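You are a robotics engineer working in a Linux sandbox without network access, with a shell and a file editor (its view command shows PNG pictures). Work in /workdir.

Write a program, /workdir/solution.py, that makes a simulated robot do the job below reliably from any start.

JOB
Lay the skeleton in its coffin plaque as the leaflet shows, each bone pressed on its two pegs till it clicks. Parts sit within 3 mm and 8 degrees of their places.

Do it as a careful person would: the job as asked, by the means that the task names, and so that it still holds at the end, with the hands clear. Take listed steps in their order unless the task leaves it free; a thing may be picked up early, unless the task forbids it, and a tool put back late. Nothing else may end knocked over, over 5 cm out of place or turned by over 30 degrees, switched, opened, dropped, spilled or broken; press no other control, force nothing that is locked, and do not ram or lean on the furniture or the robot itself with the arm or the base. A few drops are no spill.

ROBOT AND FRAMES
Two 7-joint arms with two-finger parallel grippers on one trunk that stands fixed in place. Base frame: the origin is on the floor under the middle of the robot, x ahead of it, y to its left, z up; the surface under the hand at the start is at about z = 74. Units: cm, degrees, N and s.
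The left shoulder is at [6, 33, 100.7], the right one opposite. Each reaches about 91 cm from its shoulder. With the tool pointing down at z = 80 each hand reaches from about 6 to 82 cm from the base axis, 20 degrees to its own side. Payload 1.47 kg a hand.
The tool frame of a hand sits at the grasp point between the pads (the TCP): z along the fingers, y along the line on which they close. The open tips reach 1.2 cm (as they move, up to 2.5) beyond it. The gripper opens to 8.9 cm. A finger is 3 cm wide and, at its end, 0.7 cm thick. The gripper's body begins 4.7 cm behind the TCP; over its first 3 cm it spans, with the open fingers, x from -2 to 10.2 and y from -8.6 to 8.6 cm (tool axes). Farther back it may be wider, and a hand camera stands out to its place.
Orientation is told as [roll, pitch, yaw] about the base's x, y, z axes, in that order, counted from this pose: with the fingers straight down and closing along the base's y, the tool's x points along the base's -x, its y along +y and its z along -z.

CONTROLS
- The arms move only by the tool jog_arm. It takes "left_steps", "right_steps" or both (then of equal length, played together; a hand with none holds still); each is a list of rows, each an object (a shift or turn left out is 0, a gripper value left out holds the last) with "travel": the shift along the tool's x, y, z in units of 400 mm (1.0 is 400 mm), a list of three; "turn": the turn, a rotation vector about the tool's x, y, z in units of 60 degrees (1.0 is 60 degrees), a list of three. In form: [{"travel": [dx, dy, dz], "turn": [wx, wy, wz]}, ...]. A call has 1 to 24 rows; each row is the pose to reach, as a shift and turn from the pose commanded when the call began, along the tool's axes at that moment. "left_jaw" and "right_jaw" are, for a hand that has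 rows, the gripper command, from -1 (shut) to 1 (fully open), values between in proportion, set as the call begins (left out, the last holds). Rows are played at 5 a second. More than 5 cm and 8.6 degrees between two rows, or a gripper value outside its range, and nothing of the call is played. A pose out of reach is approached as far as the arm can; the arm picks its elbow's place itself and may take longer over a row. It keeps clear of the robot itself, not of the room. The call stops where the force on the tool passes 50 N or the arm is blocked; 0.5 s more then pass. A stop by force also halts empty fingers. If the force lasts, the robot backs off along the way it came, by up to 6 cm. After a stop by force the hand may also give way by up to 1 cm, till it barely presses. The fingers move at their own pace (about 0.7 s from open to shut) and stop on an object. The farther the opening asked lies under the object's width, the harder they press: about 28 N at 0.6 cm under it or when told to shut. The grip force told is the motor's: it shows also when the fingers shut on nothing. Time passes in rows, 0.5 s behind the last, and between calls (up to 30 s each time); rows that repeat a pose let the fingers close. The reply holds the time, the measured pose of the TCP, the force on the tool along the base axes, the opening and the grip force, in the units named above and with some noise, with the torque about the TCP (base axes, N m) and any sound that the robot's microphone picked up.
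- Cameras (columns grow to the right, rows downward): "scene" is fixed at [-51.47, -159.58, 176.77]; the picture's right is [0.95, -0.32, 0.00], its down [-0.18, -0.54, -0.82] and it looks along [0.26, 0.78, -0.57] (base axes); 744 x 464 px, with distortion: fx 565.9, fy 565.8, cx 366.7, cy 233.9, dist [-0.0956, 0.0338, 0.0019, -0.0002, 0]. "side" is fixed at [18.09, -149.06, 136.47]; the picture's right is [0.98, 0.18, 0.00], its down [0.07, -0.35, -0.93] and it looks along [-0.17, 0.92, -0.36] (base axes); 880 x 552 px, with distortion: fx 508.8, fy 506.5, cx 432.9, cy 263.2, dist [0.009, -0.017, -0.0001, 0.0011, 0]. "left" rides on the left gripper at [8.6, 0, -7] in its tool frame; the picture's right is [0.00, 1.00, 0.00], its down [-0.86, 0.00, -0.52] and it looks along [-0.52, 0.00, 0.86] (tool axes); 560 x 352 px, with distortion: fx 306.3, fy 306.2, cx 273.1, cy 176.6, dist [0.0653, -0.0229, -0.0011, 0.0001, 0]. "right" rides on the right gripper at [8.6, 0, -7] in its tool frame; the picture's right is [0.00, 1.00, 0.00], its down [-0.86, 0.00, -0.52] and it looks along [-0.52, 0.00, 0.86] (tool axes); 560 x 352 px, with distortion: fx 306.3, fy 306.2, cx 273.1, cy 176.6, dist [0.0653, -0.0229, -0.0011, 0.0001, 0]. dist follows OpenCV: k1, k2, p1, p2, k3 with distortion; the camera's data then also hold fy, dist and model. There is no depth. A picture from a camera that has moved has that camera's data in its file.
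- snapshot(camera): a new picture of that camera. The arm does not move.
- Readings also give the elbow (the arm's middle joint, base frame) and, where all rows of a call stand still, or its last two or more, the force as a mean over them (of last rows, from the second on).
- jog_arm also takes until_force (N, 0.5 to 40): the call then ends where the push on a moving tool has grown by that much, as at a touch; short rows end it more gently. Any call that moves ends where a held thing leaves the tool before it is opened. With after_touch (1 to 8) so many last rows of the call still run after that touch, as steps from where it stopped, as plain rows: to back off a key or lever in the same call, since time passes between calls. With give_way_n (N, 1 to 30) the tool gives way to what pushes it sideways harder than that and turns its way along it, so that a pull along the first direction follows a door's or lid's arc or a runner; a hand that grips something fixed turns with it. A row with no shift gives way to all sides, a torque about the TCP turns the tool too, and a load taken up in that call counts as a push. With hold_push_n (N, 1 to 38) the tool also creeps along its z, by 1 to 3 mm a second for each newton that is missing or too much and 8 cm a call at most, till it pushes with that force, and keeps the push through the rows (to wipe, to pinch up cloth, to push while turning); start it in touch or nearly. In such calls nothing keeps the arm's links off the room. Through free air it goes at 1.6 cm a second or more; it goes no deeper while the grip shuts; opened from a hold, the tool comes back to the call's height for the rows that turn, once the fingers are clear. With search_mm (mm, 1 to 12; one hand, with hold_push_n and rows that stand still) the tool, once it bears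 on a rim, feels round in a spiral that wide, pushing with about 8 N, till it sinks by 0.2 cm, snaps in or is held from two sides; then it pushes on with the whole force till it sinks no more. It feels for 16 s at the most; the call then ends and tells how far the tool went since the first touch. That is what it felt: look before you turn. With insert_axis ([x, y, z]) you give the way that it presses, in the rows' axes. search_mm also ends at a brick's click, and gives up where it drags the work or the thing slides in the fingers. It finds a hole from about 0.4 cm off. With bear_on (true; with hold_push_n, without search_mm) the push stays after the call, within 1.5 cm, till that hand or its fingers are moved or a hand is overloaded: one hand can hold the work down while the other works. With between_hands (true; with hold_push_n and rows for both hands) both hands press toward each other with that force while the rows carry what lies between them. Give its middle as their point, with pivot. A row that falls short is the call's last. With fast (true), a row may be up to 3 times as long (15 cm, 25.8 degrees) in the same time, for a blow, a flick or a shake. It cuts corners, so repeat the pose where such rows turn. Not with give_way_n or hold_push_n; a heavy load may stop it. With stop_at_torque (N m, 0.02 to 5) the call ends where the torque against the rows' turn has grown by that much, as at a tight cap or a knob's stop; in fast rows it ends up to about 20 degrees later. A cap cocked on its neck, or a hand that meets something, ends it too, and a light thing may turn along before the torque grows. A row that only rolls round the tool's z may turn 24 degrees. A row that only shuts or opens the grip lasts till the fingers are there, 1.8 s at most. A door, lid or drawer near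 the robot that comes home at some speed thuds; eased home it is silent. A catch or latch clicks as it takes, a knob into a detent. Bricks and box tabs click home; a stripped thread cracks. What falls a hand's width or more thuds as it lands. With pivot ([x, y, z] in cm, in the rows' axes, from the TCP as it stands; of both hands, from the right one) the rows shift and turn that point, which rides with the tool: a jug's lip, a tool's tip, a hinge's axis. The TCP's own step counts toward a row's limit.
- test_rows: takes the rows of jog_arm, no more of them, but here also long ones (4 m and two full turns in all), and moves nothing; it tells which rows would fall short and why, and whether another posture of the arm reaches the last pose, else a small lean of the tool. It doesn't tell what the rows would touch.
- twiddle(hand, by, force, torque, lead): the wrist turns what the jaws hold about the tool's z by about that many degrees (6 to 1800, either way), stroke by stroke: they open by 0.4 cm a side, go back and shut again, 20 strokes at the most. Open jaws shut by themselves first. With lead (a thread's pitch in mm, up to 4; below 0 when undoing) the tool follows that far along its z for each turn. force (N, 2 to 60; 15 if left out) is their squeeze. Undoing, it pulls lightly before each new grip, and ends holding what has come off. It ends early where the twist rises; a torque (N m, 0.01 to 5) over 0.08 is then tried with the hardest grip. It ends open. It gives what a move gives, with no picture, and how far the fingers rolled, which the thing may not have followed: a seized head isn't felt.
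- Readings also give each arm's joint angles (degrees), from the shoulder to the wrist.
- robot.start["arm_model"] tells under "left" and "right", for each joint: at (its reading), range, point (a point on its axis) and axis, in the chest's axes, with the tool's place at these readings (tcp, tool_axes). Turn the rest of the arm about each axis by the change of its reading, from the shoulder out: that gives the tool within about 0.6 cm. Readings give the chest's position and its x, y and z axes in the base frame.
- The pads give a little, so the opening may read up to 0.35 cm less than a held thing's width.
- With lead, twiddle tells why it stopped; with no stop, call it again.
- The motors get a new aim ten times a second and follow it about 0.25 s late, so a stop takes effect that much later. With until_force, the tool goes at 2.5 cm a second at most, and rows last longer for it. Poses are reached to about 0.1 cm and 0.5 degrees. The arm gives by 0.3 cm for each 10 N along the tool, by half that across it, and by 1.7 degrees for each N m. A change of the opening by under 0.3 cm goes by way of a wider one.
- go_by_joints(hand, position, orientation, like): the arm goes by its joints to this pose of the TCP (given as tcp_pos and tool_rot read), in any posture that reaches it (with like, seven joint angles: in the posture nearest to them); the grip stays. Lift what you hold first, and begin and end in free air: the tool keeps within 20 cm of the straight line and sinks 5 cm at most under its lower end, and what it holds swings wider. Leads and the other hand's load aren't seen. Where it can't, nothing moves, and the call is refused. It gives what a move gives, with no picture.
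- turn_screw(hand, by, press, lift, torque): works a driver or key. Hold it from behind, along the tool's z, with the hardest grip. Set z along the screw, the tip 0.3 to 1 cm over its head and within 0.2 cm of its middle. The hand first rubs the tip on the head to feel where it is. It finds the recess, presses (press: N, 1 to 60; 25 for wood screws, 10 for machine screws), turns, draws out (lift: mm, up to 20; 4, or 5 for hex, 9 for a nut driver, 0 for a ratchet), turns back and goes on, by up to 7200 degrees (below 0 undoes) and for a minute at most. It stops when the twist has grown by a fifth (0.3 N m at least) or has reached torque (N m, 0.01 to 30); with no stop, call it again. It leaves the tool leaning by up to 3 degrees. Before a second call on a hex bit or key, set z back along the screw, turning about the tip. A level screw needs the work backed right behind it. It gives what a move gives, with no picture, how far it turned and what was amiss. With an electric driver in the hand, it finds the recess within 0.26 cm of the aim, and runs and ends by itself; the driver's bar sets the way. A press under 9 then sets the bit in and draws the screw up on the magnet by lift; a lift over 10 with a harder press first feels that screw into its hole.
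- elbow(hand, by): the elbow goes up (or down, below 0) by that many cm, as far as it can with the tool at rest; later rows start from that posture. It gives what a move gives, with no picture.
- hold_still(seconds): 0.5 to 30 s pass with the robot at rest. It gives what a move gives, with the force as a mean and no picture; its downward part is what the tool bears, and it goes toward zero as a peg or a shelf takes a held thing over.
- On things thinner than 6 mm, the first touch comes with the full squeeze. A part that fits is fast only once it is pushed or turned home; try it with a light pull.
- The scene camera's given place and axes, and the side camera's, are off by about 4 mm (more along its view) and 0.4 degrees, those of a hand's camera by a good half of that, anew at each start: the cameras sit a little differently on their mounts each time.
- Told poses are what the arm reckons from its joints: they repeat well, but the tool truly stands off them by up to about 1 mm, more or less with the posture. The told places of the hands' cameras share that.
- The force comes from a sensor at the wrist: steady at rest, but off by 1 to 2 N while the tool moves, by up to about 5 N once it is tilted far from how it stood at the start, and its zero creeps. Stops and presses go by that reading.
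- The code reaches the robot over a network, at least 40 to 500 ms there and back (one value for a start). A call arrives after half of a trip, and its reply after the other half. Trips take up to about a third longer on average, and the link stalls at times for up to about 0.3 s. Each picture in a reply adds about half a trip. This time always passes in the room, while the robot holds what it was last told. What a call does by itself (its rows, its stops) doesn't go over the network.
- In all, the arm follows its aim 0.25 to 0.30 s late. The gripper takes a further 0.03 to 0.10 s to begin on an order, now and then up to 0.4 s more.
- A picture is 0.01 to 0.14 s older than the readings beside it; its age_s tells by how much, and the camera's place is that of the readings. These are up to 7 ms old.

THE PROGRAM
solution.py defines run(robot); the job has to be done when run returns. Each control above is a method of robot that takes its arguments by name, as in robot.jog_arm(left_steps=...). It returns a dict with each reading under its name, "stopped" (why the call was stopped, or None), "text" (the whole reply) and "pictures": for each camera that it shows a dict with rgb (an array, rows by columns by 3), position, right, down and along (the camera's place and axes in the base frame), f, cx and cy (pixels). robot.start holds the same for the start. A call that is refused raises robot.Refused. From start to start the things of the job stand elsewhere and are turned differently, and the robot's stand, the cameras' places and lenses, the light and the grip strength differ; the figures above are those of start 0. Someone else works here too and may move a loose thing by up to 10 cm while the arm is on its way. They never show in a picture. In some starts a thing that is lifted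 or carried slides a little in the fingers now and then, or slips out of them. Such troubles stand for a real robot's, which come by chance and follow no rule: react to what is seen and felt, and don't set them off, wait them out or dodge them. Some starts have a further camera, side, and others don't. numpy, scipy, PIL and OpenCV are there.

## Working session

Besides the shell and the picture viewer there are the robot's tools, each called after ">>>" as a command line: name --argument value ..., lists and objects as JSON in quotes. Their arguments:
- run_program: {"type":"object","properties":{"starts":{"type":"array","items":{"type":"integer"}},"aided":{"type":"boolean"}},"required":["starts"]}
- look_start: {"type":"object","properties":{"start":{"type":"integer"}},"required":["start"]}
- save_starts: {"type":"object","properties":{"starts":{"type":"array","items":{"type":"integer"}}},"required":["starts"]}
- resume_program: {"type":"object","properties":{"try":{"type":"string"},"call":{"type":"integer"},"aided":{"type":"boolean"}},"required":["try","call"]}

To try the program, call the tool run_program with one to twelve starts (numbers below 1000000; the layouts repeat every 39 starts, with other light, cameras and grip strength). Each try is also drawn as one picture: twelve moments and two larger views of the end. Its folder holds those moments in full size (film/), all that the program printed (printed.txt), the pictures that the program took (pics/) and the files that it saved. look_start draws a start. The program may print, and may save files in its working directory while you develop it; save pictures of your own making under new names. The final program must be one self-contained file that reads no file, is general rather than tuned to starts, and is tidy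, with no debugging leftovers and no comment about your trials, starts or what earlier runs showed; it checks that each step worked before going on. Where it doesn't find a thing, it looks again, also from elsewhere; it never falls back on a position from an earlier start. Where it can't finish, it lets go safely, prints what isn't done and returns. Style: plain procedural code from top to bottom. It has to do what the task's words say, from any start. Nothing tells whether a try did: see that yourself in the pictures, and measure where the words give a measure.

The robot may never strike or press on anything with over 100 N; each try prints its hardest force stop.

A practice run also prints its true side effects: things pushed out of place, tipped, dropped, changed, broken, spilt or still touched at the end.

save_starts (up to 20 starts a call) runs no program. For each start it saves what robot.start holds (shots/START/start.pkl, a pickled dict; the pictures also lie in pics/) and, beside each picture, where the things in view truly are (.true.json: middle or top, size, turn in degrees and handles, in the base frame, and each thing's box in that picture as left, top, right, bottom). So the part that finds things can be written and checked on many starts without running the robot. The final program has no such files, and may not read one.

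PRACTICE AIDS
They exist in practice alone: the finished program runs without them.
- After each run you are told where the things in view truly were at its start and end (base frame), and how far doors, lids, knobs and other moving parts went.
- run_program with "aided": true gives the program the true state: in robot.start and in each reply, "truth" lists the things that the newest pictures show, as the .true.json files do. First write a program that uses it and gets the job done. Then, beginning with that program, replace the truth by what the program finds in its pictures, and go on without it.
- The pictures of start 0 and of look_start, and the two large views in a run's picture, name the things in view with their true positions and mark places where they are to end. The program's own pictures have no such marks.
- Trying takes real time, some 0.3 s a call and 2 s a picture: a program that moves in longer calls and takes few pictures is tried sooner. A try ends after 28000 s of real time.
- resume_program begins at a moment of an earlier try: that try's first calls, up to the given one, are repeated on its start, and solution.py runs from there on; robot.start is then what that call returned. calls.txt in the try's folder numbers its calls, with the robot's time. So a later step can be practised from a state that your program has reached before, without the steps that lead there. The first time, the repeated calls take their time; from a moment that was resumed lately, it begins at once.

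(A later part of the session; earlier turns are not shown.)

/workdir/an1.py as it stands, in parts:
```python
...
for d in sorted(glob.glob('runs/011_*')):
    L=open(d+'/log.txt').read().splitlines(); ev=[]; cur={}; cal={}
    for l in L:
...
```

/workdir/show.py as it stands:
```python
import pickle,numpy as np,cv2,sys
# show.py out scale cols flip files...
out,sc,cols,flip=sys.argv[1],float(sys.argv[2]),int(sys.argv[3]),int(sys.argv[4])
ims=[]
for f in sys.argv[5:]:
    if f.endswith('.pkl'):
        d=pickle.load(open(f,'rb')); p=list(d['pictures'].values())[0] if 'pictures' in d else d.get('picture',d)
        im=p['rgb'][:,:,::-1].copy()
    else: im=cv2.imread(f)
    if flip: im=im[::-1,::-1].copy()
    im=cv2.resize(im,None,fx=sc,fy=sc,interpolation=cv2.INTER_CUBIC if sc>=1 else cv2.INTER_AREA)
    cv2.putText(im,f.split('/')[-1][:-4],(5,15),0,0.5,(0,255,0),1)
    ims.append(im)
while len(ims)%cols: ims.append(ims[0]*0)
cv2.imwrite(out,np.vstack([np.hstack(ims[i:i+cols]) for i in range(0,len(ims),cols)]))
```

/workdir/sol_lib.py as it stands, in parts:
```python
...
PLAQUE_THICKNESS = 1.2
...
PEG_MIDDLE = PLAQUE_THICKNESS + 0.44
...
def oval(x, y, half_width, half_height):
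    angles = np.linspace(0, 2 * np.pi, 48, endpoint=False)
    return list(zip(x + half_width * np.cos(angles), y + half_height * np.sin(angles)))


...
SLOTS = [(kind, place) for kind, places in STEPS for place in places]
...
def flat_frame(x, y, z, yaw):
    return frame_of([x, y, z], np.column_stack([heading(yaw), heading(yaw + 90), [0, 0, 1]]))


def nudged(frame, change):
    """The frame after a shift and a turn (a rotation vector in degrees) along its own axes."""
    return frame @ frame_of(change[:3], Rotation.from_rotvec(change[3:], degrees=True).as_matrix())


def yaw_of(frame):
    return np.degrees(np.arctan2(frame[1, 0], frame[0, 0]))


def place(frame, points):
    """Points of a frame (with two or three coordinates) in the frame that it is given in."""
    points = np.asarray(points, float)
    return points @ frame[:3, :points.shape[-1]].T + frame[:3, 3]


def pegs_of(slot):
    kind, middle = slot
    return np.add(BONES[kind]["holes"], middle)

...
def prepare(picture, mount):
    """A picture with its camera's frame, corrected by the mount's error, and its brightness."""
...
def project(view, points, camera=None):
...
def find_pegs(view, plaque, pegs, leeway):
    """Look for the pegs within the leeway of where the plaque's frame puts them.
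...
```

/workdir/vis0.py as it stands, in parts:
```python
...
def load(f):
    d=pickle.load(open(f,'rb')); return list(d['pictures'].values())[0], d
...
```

```bash
cd /workdir; sed -i "s/L=open(d+'\/log.txt').read().splitlines()/L=[l for l in open(d+'\/log.txt').read().splitlines() if l.startswith('#')]/" an1.py; python3 an1.py > an1.txt; awk '/^(n|m|tc|both) / || /^start(8|33|28|19|17) /' an1.txt
```

```text
start17 l ribcage   t  0 l10 az   0 f0 gt -0.01 -0.01 * off -0.04 z  0.01 moved -0.05 touch-cal -0.01
start17 l skull     t  0 l18 az   1 f0 gt -0.07 -0.02 * off -0.01 z  0.00 moved -0.05 touch-cal  0.00
start17 l pelvis    t  0 l10 az   2 f0 gt -0.05 -0.02 * off -0.05 z  0.01 moved -0.01 touch-cal -0.01
start17 l thigh     t  0 l10 az   2 f0 gt -0.05  0.00   off -0.05 z -0.02 moved  0.04 touch-cal -0.02
start17 r thigh     t180 l22 az   1 f0 gt  0.05  0.03   off  0.05 z  0.03 moved -0.31 touch-cal  0.02
start17 l shin      t180 l10 az   1 f0 gt -0.00 -0.03 * off -0.02 z  0.00 moved -0.00 touch-cal -0.01
start17 l shin      t180 l10 az   1 f0 gt -0.03  0.01 * off -0.02 z -0.03 moved  0.01 touch-cal -0.02
start17 l foot      t  0 l10 az   1 f0 gt -0.04  0.02 * off -0.02 z -0.01 moved -0.00 touch-cal  0.00
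start17 l foot      t  0 l10 az   1 f0 gt -0.04  0.00 * off -0.03 z -0.01 moved -0.01 touch-cal  0.00
start17 l upper arm t180 l10 az   1 f0 gt -0.01 -0.05 * off -0.04 z  0.02 moved  0.02 touch-cal -0.01
start17 l upper arm t180 l10 az   0 f0 gt -0.04 -0.03 * off -0.02 z -0.02 moved -0.06 touch-cal  0.02
start17 l forearm   t180 l10 az   3 f0 gt -0.05 -0.05   off -0.05 z -0.02 moved  0.00 touch-cal  0.01
start17 r forearm   t180 l26 az   1 f0 gt  0.02  0.03   off  0.02 z -0.01 moved -0.03 touch-cal  0.01
start17 l hand      t  0 l10 az   2 f0 gt -0.00 -0.02 * off -0.04 z -0.03 moved -0.03 touch-cal -0.01
start17 l hand      t  0 l10 az   1 f0 gt  0.04 -0.00   off  0.04 z -0.03 moved -0.01 touch-cal -0.03
start19 l ribcage   t  0 l10 az   1 f0 gt  0.00  0.02 * off -0.02 z  0.09 moved  0.08 touch-cal  0.11
start19 l skull     t  0 l10 az   1 f0 gt  0.05 -0.00   off  0.05 z  0.09 moved  0.10 touch-cal  0.10
start19 r pelvis    t  0 l10 az   0 f0 gt -0.05  0.07 * off -0.05 z  0.07 moved -0.03 touch-cal  0.07
start19 r thigh     t180 l10 az  -1 f0 gt -0.15  0.28 * off -0.08 z  0.02 moved  0.02 touch-cal  0.06
start19 r thigh     t180 l10 az  -1 f0 gt -0.07  0.01   off -0.07 z  0.05 moved  0.05 touch-cal  0.07
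start19 r shin      t180 l10 az   0 f0 gt -0.01  0.03   off -0.01 z  0.09 moved  0.02 touch-cal  0.09
start19 l shin      t180 l10 az   2 f0 gt  0.04  0.01 * off  0.01 z  0.03 moved  0.06 touch-cal  0.09
start19 l foot      t  0 l10 az   2 f0 gt  0.03  0.01   off  0.03 z -0.00 moved  0.11 touch-cal  0.10
start19 r foot      t  0 l10 az   1 f0 gt -0.02  0.06 * off -0.01 z  0.06 moved  0.01 touch-cal  0.06
start19 r upper arm t180 l10 az   2 f0 gt -0.05  0.02   off -0.05 z  0.06 moved  0.04 touch-cal  0.08
start19 l upper arm t180 l10 az   3 f0 gt  0.03 -0.01 * off  0.01 z  0.05 moved -0.00 touch-cal  0.08
start19 l forearm   t180 l10 az   3 f0 gt  0.07  0.06 * off  0.04 z  0.07 moved  0.08 touch-cal  0.06
start19 l forearm   t  0 l10 az   2 f0 gt  0.07 -0.00 * off  0.05 z  0.07 moved  0.06 touch-cal  0.07
start19 l hand      t  0 l10 az   2 f0 gt -0.01 -0.01 * off  0.04 z  0.04 moved  0.08 touch-cal  0.07
start19 l hand      t  0 l10 az   2 f0 gt  0.06  0.02   off  0.06 z  0.02 moved  0.06 touch-cal  0.06
start28 l ribcage   t  0 l10 az  -0 f0 gt -0.07 -0.03   off -0.07 z -0.02 moved -0.03 touch-cal -0.01
start28 r skull     t  0 l18 az   0 f2 gt -0.07 -0.06 * off -0.00 z  0.02 moved  0.05 touch-cal  0.09
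start28 r pelvis    t  0 l14 az  -0 f1 gt -0.08 -0.06 * off -0.04 z  0.45 moved -0.07 touch-cal  0.06
start28 r thigh     t180 l10 az   0 f0 gt -0.04 -0.06   off -0.04 z  0.05 moved -0.01 touch-cal  0.07
start28 l thigh     t180 l10 az   0 f0 gt -0.03 -0.03 * off -0.03 z -0.02 moved  0.15 touch-cal  0.01
start28 l shin      t  0 l10 az  -1 f0 gt -0.01 -0.00 * off -0.02 z  0.00 moved  0.02 touch-cal  0.00
start28 l shin      t180 l10 az   0 f0 gt -0.02 -0.01 * off  0.01 z  0.01 moved  0.07 touch-cal  0.02
start28 l foot      t  0 l10 az   1 f0 gt -0.01  0.00 * off -0.03 z -0.00 moved  0.06 touch-cal -0.02
start28 l foot      t  0 l10 az  -1 f0 gt -0.05  0.01 * off -0.04 z -0.06 moved -0.06 touch-cal -0.02
start28 l upper arm t180 l10 az   0 f0 gt -0.08 -0.02   off -0.08 z -0.05 moved  0.00 touch-cal  0.00
start28 r upper arm t180 l10 az  -0 f0 gt -0.10 -0.09 * off -0.05 z  0.06 moved -0.04 touch-cal  0.07
start28 r forearm   t180 l10 az   0 f0 gt -0.08 -0.07   off -0.08 z  0.06 moved -0.03 touch-cal  0.07
start28 l forearm   t180 l10 az   1 f0 gt -0.11 -0.03 * off -0.10 z -0.09 moved -0.06 touch-cal -0.01
start28 l hand      t  0 l18 az   0 f0 gt  0.00  0.00   off  0.00 z  0.02 moved -0.05 touch-cal -0.01
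start28 r hand      t  0 l10 az  -1 f0 gt -0.02 -0.07   off -0.02 z  0.06 moved  0.02 touch-cal  0.08
start33 r ribcage   t180 l10 az  87 f0 gt  0.14  0.08 * off  0.11 z  0.25 moved -0.01 touch-cal  0.03
start33 r skull     t180 l10 az  87 f0 gt  0.04  0.04   off  0.04 z  0.00 moved  0.00 touch-cal  0.03
start33 l thigh     t180 l10 az -94 f3 gt -0.14 -0.02   off -0.14 z  0.03 moved -0.06 touch-cal -0.05
start33 r thigh     t180 l10 az  86 f0 gt -0.14  0.08 * off -0.03 z -0.01 moved  0.09 touch-cal  0.01
start33 r shin      t  0 l10 az  86 f0 gt  0.03  0.03   off  0.03 z -0.02 moved -0.07 touch-cal  0.00
start33 l shin      t180 l10 az -91 f0 gt -0.47  0.06 * off -0.13 z  0.08 moved -0.01 touch-cal -0.02
start33 l foot      t  0 l10 az -90 f0 gt -0.21  0.01 * off -0.16 z  0.05 moved -0.04 touch-cal -0.02
start33 l foot      t  0 l10 az -91 f0 gt -0.12 -0.03   off -0.12 z  0.08 moved -0.02 touch-cal  0.00
start33 r upper arm t180 l10 az  90 f0 gt -0.02  0.04 * off -0.01 z -0.03 moved  0.01 touch-cal  0.00
start33 r upper arm t180 l10 az  89 f0 gt -0.02  0.02 * off -0.03 z -0.01 moved  0.07 touch-cal  0.00
start33 r forearm   t  0 l10 az  90 f0 gt -0.00  0.03 * off  0.01 z -0.02 moved -0.01 touch-cal -0.02
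start33 r forearm   t180 l10 az  90 f0 gt -0.00  0.04   off -0.00 z -0.02 moved  0.02 touch-cal  0.01
start33 l hand      t  0 l10 az -89 f1 gt -0.15  0.02 * off -0.17 z  0.08 moved -0.05 touch-cal -0.05
start33 l hand      t  0 l10 az -91 f0 gt -0.12  0.01   off -0.12 z  0.08 moved -0.03 touch-cal -0.03
start8 l ribcage   t  0 l10 az   1 f0 gt -0.01  0.01 * off -0.02 z -0.01 moved -0.02 touch-cal  0.07
start8 l skull     t  0 l14 az   1 f0 gt  0.00  0.01   off  0.00 z -0.04 moved -0.05 touch-cal  0.02
start8 r pelvis    t  0 l10 az   1 f0 gt -0.18  0.02 * off -0.11 z -0.13 moved -0.07 touch-cal -0.11
start8 r thigh     t180 l10 az   0 f1 gt -0.29 -0.31 * off -0.09 z -0.12 moved -0.04 touch-cal -0.11
start8 r thigh     t180 l10 az   0 f0 gt -0.19  0.06 * off -0.10 z -0.07 moved -0.04 touch-cal -0.11
start8 r shin      t180 l10 az   0 f3 gt -0.13  0.05 * off -0.04 z -0.11 moved -0.07 touch-cal -0.16
start8 r shin      t  0 l10 az  -0 f0 gt -0.10  0.06   off -0.10 z -0.15 moved -0.10 touch-cal -0.14
start8 l foot      t  0 l10 az   0 f0 gt  0.03 -0.01   off  0.03 z -0.02 moved -0.01 touch-cal  0.04
start8 r foot      t  0 l10 az   1 f0 gt -0.14  0.09 * off -0.12 z -0.18 moved -0.11 touch-cal -0.15
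start8 r upper arm t180 l10 az   1 f1 gt -0.05  0.04   off -0.05 z -0.10 moved -0.04 touch-cal -0.10
start8 l upper arm t180 l10 az   0 f0 gt -0.03 -0.01 * off  0.00 z -0.04 moved -0.10 touch-cal  0.05
start8 l forearm   t180 l10 az   1 f0 gt -0.04  0.00 * off -0.03 z -0.05 moved -0.02 touch-cal  0.04
start8 l forearm   t  0 l10 az   0 f0 gt  0.07  0.01 * off  0.02 z -0.01 moved  0.00 touch-cal  0.05
start8 l hand      t  0 l10 az  -1 f0 gt  0.03  0.01   off  0.03 z -0.01 moved  0.03 touch-cal  0.05
start8 r hand      t  0 l10 az   2 f0 gt -0.05  0.01   off -0.05 z -0.13 moved -0.07 touch-cal -0.12
n 106 ga -0.027721433353065542 0.07958235562875725 gs 0.0005433706354970623 0.056407781537062995
m [ 0.37 -0.03] 0.07746126594609375
tc [ 0.79 -0.05] 0.06853415395896353
both [ 0.13  0.75 -0.05] 0.06826696811191404
```

```bash
cd /workdir; cat > pz.py <<'E'
import pickle,sys
from sol_lib import *
ims=[]
for f,si in [('011_start33/v0268',8),('011_start33/v0141',3),('011_start33/v0233',7),('011_start8/v0203',3),('011_start8/v0258',5),('011_start17/v0151',5)]:
    import glob,os
    if not os.path.exists('runs/'+f+'.pkl'): f=sorted(glob.glob('runs/'+f[:-5]+'h*.pkl'))[15].replace('/h0','/v0')[5:-4]
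    v=pickle.load(open('runs/'+f+'.pkl','rb')); view=prepare(v['picture'],v['mount']); hand=v['hand']
    plaque=flat_frame(*v['plaque'][:2,3],v['table'][hand],yaw_of(v['plaque']))
    pegs=np.vstack([pegs_of(s) for s in SLOTS if s not in v['seated']])
    n,seen=find_pegs(view,plaque,pegs,0.6)
    px=project(view,place(nudged(plaque,[0,0,PEG_MIDDLE,0,0,0]),seen))
    o=np.argsort(np.linalg.norm(px-[273,120],axis=1))[:4]
    row=[]
    for i in o:
        c=np.round(px[i]).astype(int); im=cv2.getRectSubPix(v['picture']['rgb'],(31,31),tuple(map(float,c))); im=cv2.resize(im,None,fx=10,fy=10,interpolation=cv2.INTER_CUBIC)
        for z,col in ((PLAQUE_THICKNESS,(0,255,0)),(PLAQUE_THICKNESS+0.6,(0,255,255))):
            p=project(view,place(nudged(plaque,[0,0,z,0,0,0]),np.array(oval(*seen[i],0.2,0.2))))
            for q in p[::3]: cv2.circle(im,tuple(np.round((q-c+15.5)*10-0.5).astype(int).tolist()),1,col,-1)
        row.append(im)
    ims.append(np.vstack(row))
cv2.imwrite('v/a.png',np.hstack(ims)[:,:,::-1])
E
python3 pz.py
```

```text
Traceback (most recent call last):
  File "/workdir/pz.py", line 20, in <module>
    ims.append(np.vstack(row))
               ~~~~~~~~~^^^^^
ValueError: need at least one array to concatenate
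```

View /workdir/v/a.png

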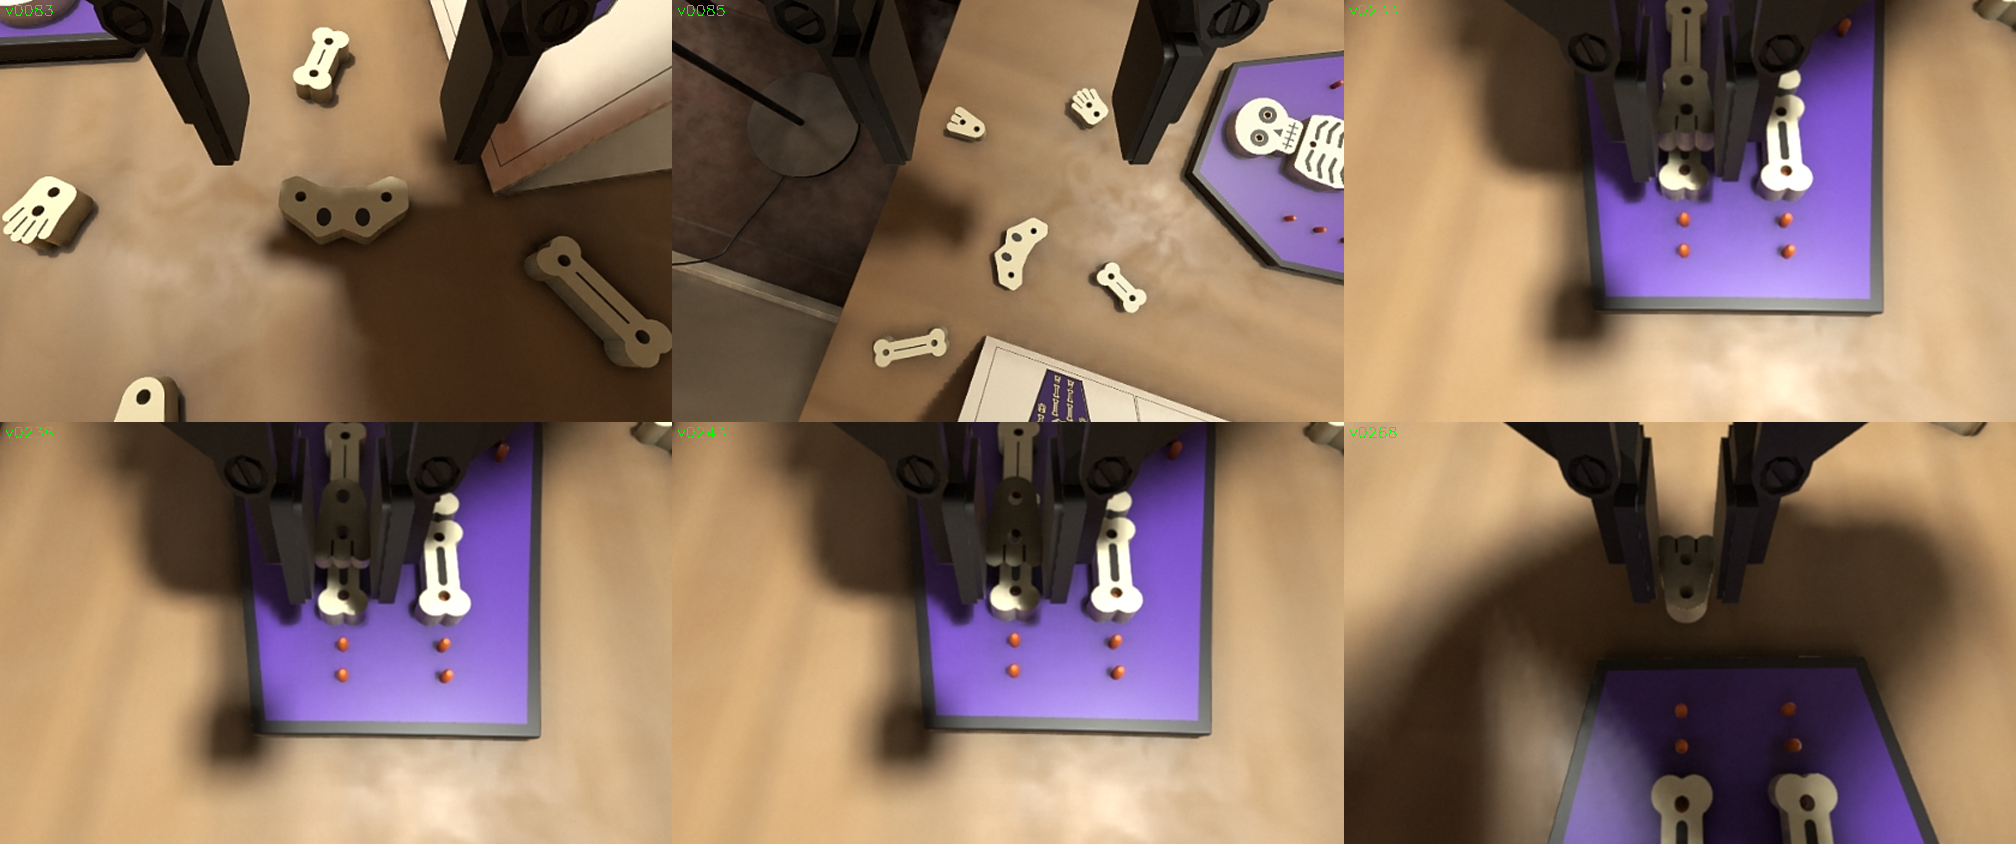

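```bash
cd /workdir; sed -i "s/,('011_start17\/v0151',5)\]/,('011_start28\/v0088',1)]/; s/    ims.append(np.vstack(row))/    ims.append(np.vstack((row*4)[:4]))/" pz.py; grep -n "hover skull" runs/011_start28/log.txt | head -2; python3 pz.py
```

```text
20:#87 hover skull like 0.96 moved [0.0, -0.0] 0.06 w 4.20 true [[-0.01,-0.01,0.05,0,1]]
23:#94 hover skull like 0.94 moved [0.0, -0.0] -0.01 w 4.20 true [[0.06,-0.04,0.04,0,1]]
```

```bash
cd /workdir; sed -i "s/v0088/v0087/" pz.py; python3 pz.py
```

```text
(no output)
```

View /workdir/v/a.png

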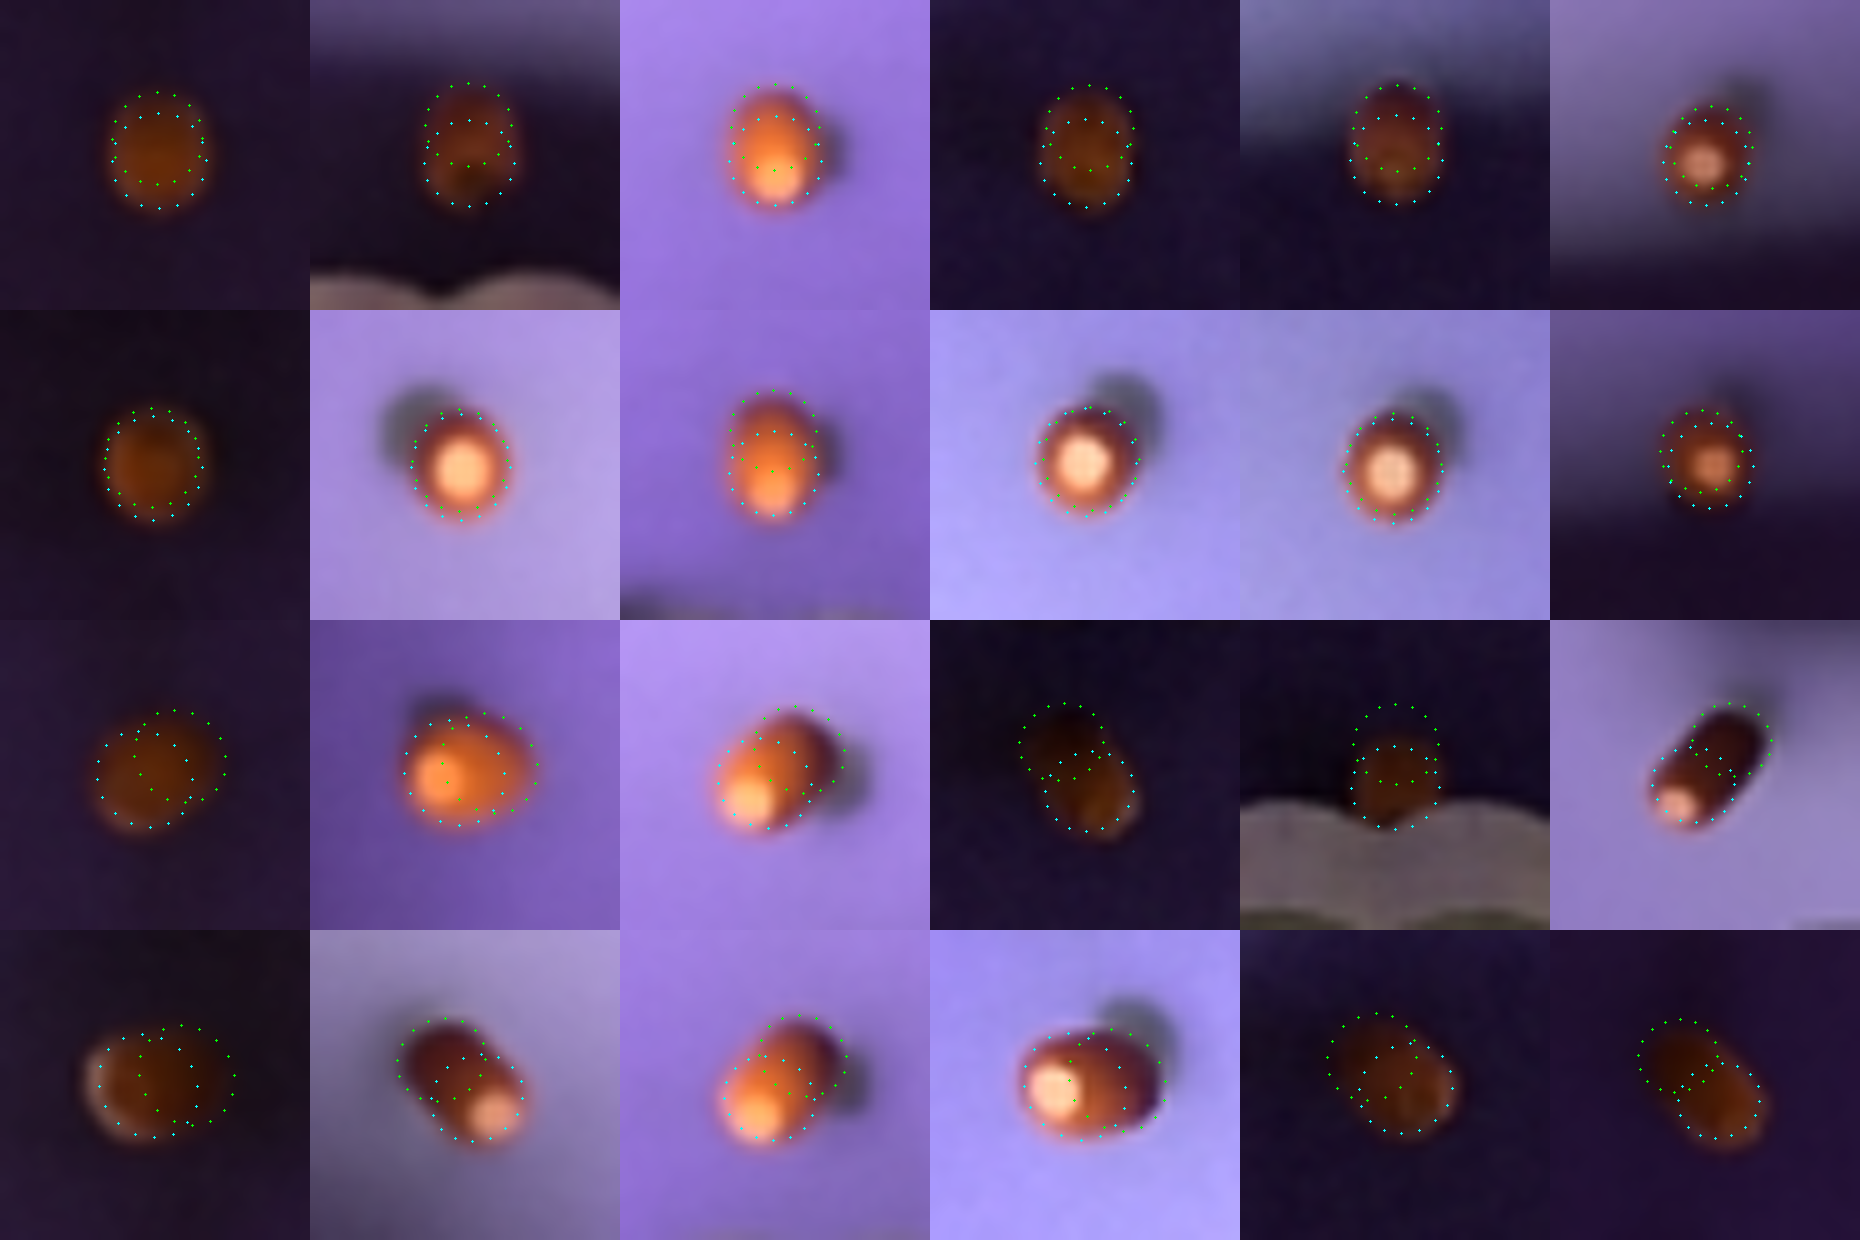

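```bash
cd /workdir; grep -E "^#[0-9]+ (pegs|pressed|PLAN)" runs/011_start19/log.txt | cut -c1-150 | head -32; echo; awk -F'[# ]' '/^#/ && ($2>=150 && $2<=200)' runs/011_start10/log.txt | grep -v NOTE | cut -c1-200; echo;  awk '$1>=187 && $1<=194' runs/011_start33/trace.txt | cut -c1-170;  awk '$1>=189 && $1<=196' runs/011_start8/trace.txt | cut -c1-170
```

```text
#44 PLAN ribcage hand=left turn=0 lean=10 slot=[ribcage,[0,5.50]] cost=3.45 flip=0 [45.35, -14.91] t 97.40
#54 pegs 14 [0.04, 0.01] 0.04 [64.2, 8.94] -89.88
#57 pressed [-0.02, 0.01, 0.09, 0.33, 0.32] [0.10,-0.50,1.40] snap 4.80
#59 PLAN skull hand=left turn=180 lean=10 slot=None cost=17.82 [54.22, -18.62] t 140.10
#74 PLAN skull hand=left turn=0 lean=10 slot=[skull,[0,10.60]] cost=2.86 flip=0 [50.0, -4.0] t 169.50
#85 pegs 8 [0.02, 0.02] 0.03 [64.18, 8.93] -89.96
#88 pressed [0.05, -0.0, 0.09, -0.04, 0.1] [-0.10,-0.20,1.10] snap 4.20
#90 PLAN pelvis hand=right turn=0 lean=10 slot=[pelvis,[0,1.29]] cost=6.07 flip=0 [62.7, -21.61] t 197.60
#102 pegs 18 [0.02, 0.03] 0.03 [64.1, 9.04] -89.91
#104 pressed [-0.05, 0.06, 0.07, 0.2, 0.05] [0.00,0.50,0.80] snap 5.40
#106 PLAN thigh hand=right turn=180 lean=10 slot=[thigh,[1.90,-2.80]] cost=1.05 flip=-180 [63.06, -3.14] t 228.00
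#116 pegs 13 [0.01, 0.03] 0.02 [64.1, 9.03] -89.99
#118 pressed [-0.08, 0.03, 0.02, 0.1, 0.2] [-0.60,0.20,0.60] snap 1.41
#120 PLAN thigh hand=right turn=180 lean=10 slot=[thigh,[-1.90,-2.80]] cost=1.28 flip=-180 [54.62, 22.05] t 252.30
#130 pegs 11 [0.01, 0.01] 0.01 [64.16, 8.78] -89.49
#134 pressed [-0.07, 0.01, 0.05, 0.19, -0.12] [1.30,1.70,0.70] snap 1.35
#136 PLAN shin hand=right turn=180 lean=10 slot=[shin,[1.90,-7.70]] cost=1.83 flip=-180 [64.93, -9.1] t 276.00
#146 pegs 7 [0.02, 0.03] 0.02 [64.1, 8.09] -88.10
#149 pressed [-0.01, 0.03, 0.09, -0.19, 0.06] [0.10,0.50,0.30] snap 1.83
#151 PLAN shin hand=left turn=180 lean=10 slot=[shin,[-1.90,-7.70]] cost=5.80 flip=-180 [70.95, 33.26] t 298.30
#163 pegs 5 [0.02, 0.03] 0.03 [64.21, 8.04] -87.83
#165 pressed [0.01, -0.02, 0.03, 0.25, 0.03] [0.30,0.00,0.70] snap 1.83
#167 PLAN foot hand=left turn=0 lean=10 slot=[foot,[-1.90,-11.50]] cost=3.18 flip=0 [70.05, 25.61] t 328.40
#177 pegs 4 [0.0, 0.0] 0.00 [64.18, 8.01] -87.78
#179 pressed [0.03, 0.01, -0.0, 0.11, 0.01] [0.30,-0.10,0.50] snap 2.01
#181 PLAN foot hand=right turn=0 lean=10 slot=[foot,[1.90,-11.50]] cost=4.13 flip=0 [46.34, 15.32] t 353.20
#193 pegs 2 [0.0, 0.0] 0.00 [64.09, 8.13] -87.80
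#195 pressed [-0.01, 0.03, 0.06, 0.09, -0.03] [0.40,0.30,0.50] snap 2.01
#197 PLAN upper arm hand=right turn=180 lean=10 slot=[upper arm,[5.30,5.70]] cost=2.71 flip=-180 [42.44, 1.68] t 386.80
#207 pegs 8 [0.03, 0.01] 0.03 [64.1, 8.1] -87.64
#214 pressed [-0.05, 0.02, 0.06, -0.05, -0.02] [0.10,0.50,0.50] snap 1.89
#216 PLAN upper arm hand=left turn=180 lean=10 slot=[upper arm,[-5.30,5.70]] cost=5.41 flip=-180 [63.49, 37.05] t 413.60

#150 pressed [-0.0, 0.06, 0.07, 0.08, -0.04] [1.10,0.60,0.20] snap 1.34
#152 PLAN shin hand=right turn=0 lean=10 slot=[shin,[1.90,-7.70]] cost=1.38 flip=0 [65.94, -8.89] t 304.70
#154 close look shin 0.88 [65.9, -8.94] -4.16 was [65.94, -8.89]
#156 touch True 74.03
#159 gripped shin like 0.88 moved [0.02, 0.04] -0.73 w 1.82 true [[0.04,-0.00,0.02,0,1]]
#162 hover shin like 0.29 moved [0.14, -0.05] 6.67 w 1.82 true [[-0.16,0.13,-1.31,-8,33]]
#162 pegs not seen [4.0]
#166 hover shin like 0.40 moved [-0.09, 0.13] -6.89 w 1.82 true [[0.05,0.03,-0.91,-3,13]]
#166 pegs 7 [0.04, 0.02] 0.03 [69.49, 8.42] -103.91
#173 pressed [-0.01, 0.02, 1.26, 0.06, -0.2] [0.80,-0.40,0.60]  1.82
#176 hover shin like 0.77 moved [0.16, 0.43] -7.67 w 1.82 true [[-0.23,0.04,-0.45,-1,4]]
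#176 pegs not seen [1.0, 2.0, 3.0]
#180 hover shin like 0.77 moved [0.0, -0.0] 0.33 w 1.82 true [[-0.23,-0.01,-0.44,-1,4]]
#180 pegs 7 [0.01, 0.03] 0.02 [72.86, 7.33] -101.59
#182 pressed [0.01, 0.04, 1.29, -0.09, -0.1] [-0.40,0.00,1.10]  1.82
#188 PLAN shin hand=right turn=0 lean=10 slot=[shin,[1.90,-7.70]] cost=1.82 flip=0 [50.0, -4.0] t 354.50
#190 close look shin 0.88 [49.77, -3.95] -102.44 was [50.0, -4.0]
#192 touch True 74.02
#195 gripped shin like 0.88 moved [-0.03, 0.04] 0.61 w 1.82 true [[-0.00,0.06,0.03,0,0]]
#198 hover shin like 0.84 moved [-0.0, 0.05] 0.46 w 1.82 true [[-0.02,0.02,-0.05,-1,3]]
#198 pegs 7 [0.02, 0.0] 0.02 [72.9, 7.38] -101.32

188 jog_arm t=471.6 r [54.48, 15.99, 79.49] [0.1, 9.9, -94.7] w=1.36 F=[-0.6, 0.1, 0.2] q=[42, 49, 3, 76, 6, 48, -46]  
189 jog_arm t=474.8 r [54.46, 16.0, 78.24] [0.0, 10.2, -94.6] w=1.36 F=[-0.8, -0.4, -0.3] q=[41, 50, 3, 76, 6, 46, -46] stopped in row 12 (right hand): the force on the t
190 jog_arm t=476.3 r [54.34, 16.12, 78.22] [0.1, 10.2, -94.7] w=2.11 F=[-2.5, -0.2, -0.2] q=[41, 50, 3, 76, 6, 46, -46]  
191 jog_arm t=477.3 r [54.52, 15.85, 80.74] [-0.1, 10.3, -94.2] w=2.15 F=[-0.5, -0.1, -0.4] q=[41, 48, 4, 76, 6, 49, -46]  
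192 jog_arm t=479.6 r [35.17, 11.12, 82.06] [-0.2, 9.9, -70.7] w=3.04 F=[-0.5, -0.1, 0.2] q=[40, 20, 14, 120, 6, 36, -60]  
194 jog_arm t=481.8 r [34.3, 13.99, 78.29] [-0.1, 9.9, -70.1] w=3.04 F=[-0.3, 0.2, 0.3] q=[44, 28, 14, 116, 3, 32, -57]  
190 jog_arm t=350.7 r [62.56, 3.41, 79.49] [-0.3, 10.1, -179.5] w=1.4 F=[-0.1, 0.3, -0.3] q=[12, 50, 31, 82, -38, 50, 55]  
191 jog_arm t=353.9 r [62.47, 3.45, 78.09] [0.1, 10.0, -179.4] w=1.4 F=[-1.4, -0.1, -0.6] q=[12, 51, 30, 81, -38, 49, 55] stopped in row 13 (right hand): the force on the
192 jog_arm t=355.0 r [62.6, 3.45, 78.14] [0.1, 10.0, -179.4] w=2.2 F=[0.0, 0.4, -0.5] q=[13, 51, 30, 81, -38, 49, 55]  
193 jog_arm t=356.0 r [62.58, 3.38, 80.69] [0.1, 10.0, -179.4] w=2.2 F=[0.0, 0.4, -0.5] q=[12, 49, 31, 81, -37, 52, 54]  
194 jog_arm t=358.2 r [52.7, -17.57, 82.04] [-0.1, 9.9, -156.4] w=3.08 F=[-0.3, 0.5, -0.2] q=[-31, 18, 49, 131, -26, 29, 12]  
196 jog_arm t=360.4 r [55.55, -16.52, 78.33] [-0.1, 9.9, -156.5] w=3.08 F=[-0.1, 0.3, 0.1] q=[-22, 28, 39, 124, -35, 28, 19]  
```

```bash
cd /workdir; cat > plq.py <<'E'
import pickle,glob,sys
for d in sys.argv[1:]:
    last=None; ln=None
    for f in sorted(glob.glob(d+'/v*.pkl')):
        v=pickle.load(open(f,'rb')); t=[x for x in v['truth'] or [] if x['name']=='coffin plaque']
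        if not t: continue
        c=(t[0]['centre'][0],t[0]['centre'][1],t[0]['yaw']); n=int(f[-8:-4])
        if last and (abs(c[0]-last[0])>0.15 or abs(c[1]-last[1])>0.15 or abs(c[2]-last[2])>1.5): print(d,ln,'->',n,last,c,'seated',len(v['seated']))
        last=c; ln=n
E
python3 plq.py runs/011_* runs/009_* runs/008_*; python3 show.py v/a.png 1.2 3 1 runs/011_start10/v0159.pkl runs/011_start10/v0162.pkl runs/011_start10/v0164.pkl runs/011_start10/v0166.pkl runs/011_start10/v0176.pkl runs/011_start19/v0130.pkl;  awk '$1>=157 && $1<=183' runs/011_start10/trace.txt | cut -c1-170
```

```text
runs/011_start10 132 -> 140 (70.0, 5.4, -93.0) (70.0, 5.7, -93.0) seated 4
runs/011_start10 159 -> 162 (69.9, 5.6, -93.0) (69.5, 8.4, -104.0) seated 5
runs/011_start10 166 -> 176 (69.5, 8.5, -104.0) (72.9, 7.4, -101.0) seated 5
runs/011_start17 43 -> 49 (69.3, 12.9, -89.0) (70.5, 15.6, -89.0) seated 0
runs/011_start17 137 -> 146 (70.6, 15.6, -89.0) (70.5, 15.8, -89.0) seated 4
runs/011_start19 116 -> 122 (64.0, 9.0, -90.0) (64.1, 8.7, -90.0) seated 4
runs/011_start19 130 -> 138 (64.1, 8.7, -90.0) (64.0, 8.1, -88.0) seated 5
runs/011_start33 187 -> 193 (56.2, 13.4, 176.0) (56.3, 13.5, 180.0) seated 4
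runs/011_start33 249 -> 260 (56.3, 13.5, 179.0) (56.2, 13.3, 180.0) seated 6
runs/011_start4 114 -> 122 (58.9, 2.9, -96.0) (58.9, 3.1, -96.0) seated 5
runs/011_start8 189 -> 195 (65.6, 5.4, -89.0) (65.8, 5.8, -89.0) seated 4
157 jog_arm t=314.5 r [65.84, -9.48, 77.02] [0.2, 10.0, -94.1] w=3.04 F=[0.0, 0.4, -0.5] q=[-10, 52, 38, 86, -27, 48, -53]  
158 jog_arm t=315.8 r [65.84, -9.47, 77.03] [-0.3, 10.1, -94.2] w=1.82 F=[-0.4, 0.2, -0.8] q=[-10, 52, 38, 86, -27, 48, -53]  
160 jog_arm t=317.1 r [65.82, -9.35, 80.22] [0.1, 9.6, -94.1] w=1.82 F=[-0.1, -0.1, -0.7] q=[-10, 49, 39, 86, -26, 51, -53]  
161 jog_arm t=320.5 r [57.02, 4.41, 80.14] [0.2, 10.2, 177.4] w=1.82 F=[-0.5, -1.6, 0.2] q=[27, 38, 13, 94, -22, 42, 55]  
163 jog_arm t=323.1 r [65.93, 3.03, 97.94] [-0.4, 25.2, -148.9] w=1.82 F=[0.1, -0.1, -0.9] q=[10, 30, 26, 87, -18, 42, 10]  
165 jog_arm t=326.4 r [57.04, 10.43, 80.16] [0.0, 10.4, 159.5] w=1.82 F=[0.5, -0.3, 0.0] q=[36, 47, 10, 78, -21, 53, 75]  
167 jog_arm t=328.6 r [60.67, 8.99, 79.73] [0.0, 9.8, 167.1] w=1.82 F=[-5.6, 1.5, 5.3] q=[32, 51, 11, 72, -21, 53, 64]  
168 jog_arm t=329.6 r [61.12, 8.56, 79.4] [-0.4, 10.2, 167.1] w=1.82 F=[-2.3, 1.8, 4.0] q=[32, 51, 11, 73, -21, 52, 63]  
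169 jog_arm t=330.6 r [61.12, 8.53, 79.4] [0.0, 10.6, 166.9] w=1.82 F=[1.4, 1.6, 3.4] q=[32, 51, 11, 73, -21, 52, 64]  
170 jog_arm t=331.6 r [60.97, 8.49, 79.38] [0.2, 10.5, 166.9] w=1.82 F=[2.0, 0.6, 3.4] q=[32, 51, 11, 73, -21, 52, 64]  
171 jog_arm t=332.6 r [60.93, 8.54, 79.37] [0.2, 10.2, 166.9] w=1.82 F=[0.7, -1.3, 4.2] q=[32, 51, 11, 73, -21, 52, 64]  
172 jog_arm t=333.6 r [60.91, 8.61, 79.38] [0.2, 10.0, 167.3] w=1.82 F=[0.6, -1.3, 3.9] q=[32, 51, 11, 73, -21, 52, 63]  
173 jog_arm t=335.3 r [60.9, 8.66, 79.4] [-0.5, 10.0, 167.0] w=1.82 F=[0.8, -0.4, 0.6] q=[32, 51, 11, 73, -21, 52, 64] stopped in row 6 (right hand): the force on the too
174 jog_arm t=336.2 r [60.59, 8.68, 80.06] [0.4, 9.9, 167.2] w=1.82 F=[-0.2, -0.4, -0.7] q=[32, 50, 11, 73, -20, 53, 64]  
175 jog_arm t=337.4 r [56.64, 9.58, 80.17] [-0.1, 10.4, 167.1] w=1.82 F=[-0.1, -0.2, -0.6] q=[34, 44, 11, 83, -21, 49, 68]  
177 jog_arm t=340.4 r [65.54, 5.89, 97.92] [0.0, 25.0, -147.0] w=1.82 F=[0.2, -0.1, -0.7] q=[15, 32, 24, 83, -18, 43, 11]  
179 jog_arm t=343.1 r [59.46, 7.61, 80.19] [-0.1, 10.1, 176.5] w=1.82 F=[-0.1, 0.0, -0.5] q=[31, 45, 11, 82, -20, 48, 54]  
181 jog_arm t=345.0 r [63.84, 7.34, 79.42] [-0.1, 10.2, 176.6] w=1.82 F=[0.3, 0.9, 1.1] q=[30, 53, 11, 69, -19, 52, 50]  
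182 jog_arm t=346.6 r [63.86, 7.34, 79.42] [0.0, 10.1, 176.6] w=1.82 F=[-0.4, 0.0, 1.1] q=[30, 53, 11, 69, -19, 52, 50] stopped in row 5 (right hand): the force on the to
183 jog_arm t=347.5 r [63.67, 7.3, 80.07] [0.2, 10.5, 177.1] w=1.82 F=[0.2, 0.0, -0.6] q=[30, 52, 11, 70, -19, 52, 50]  
```

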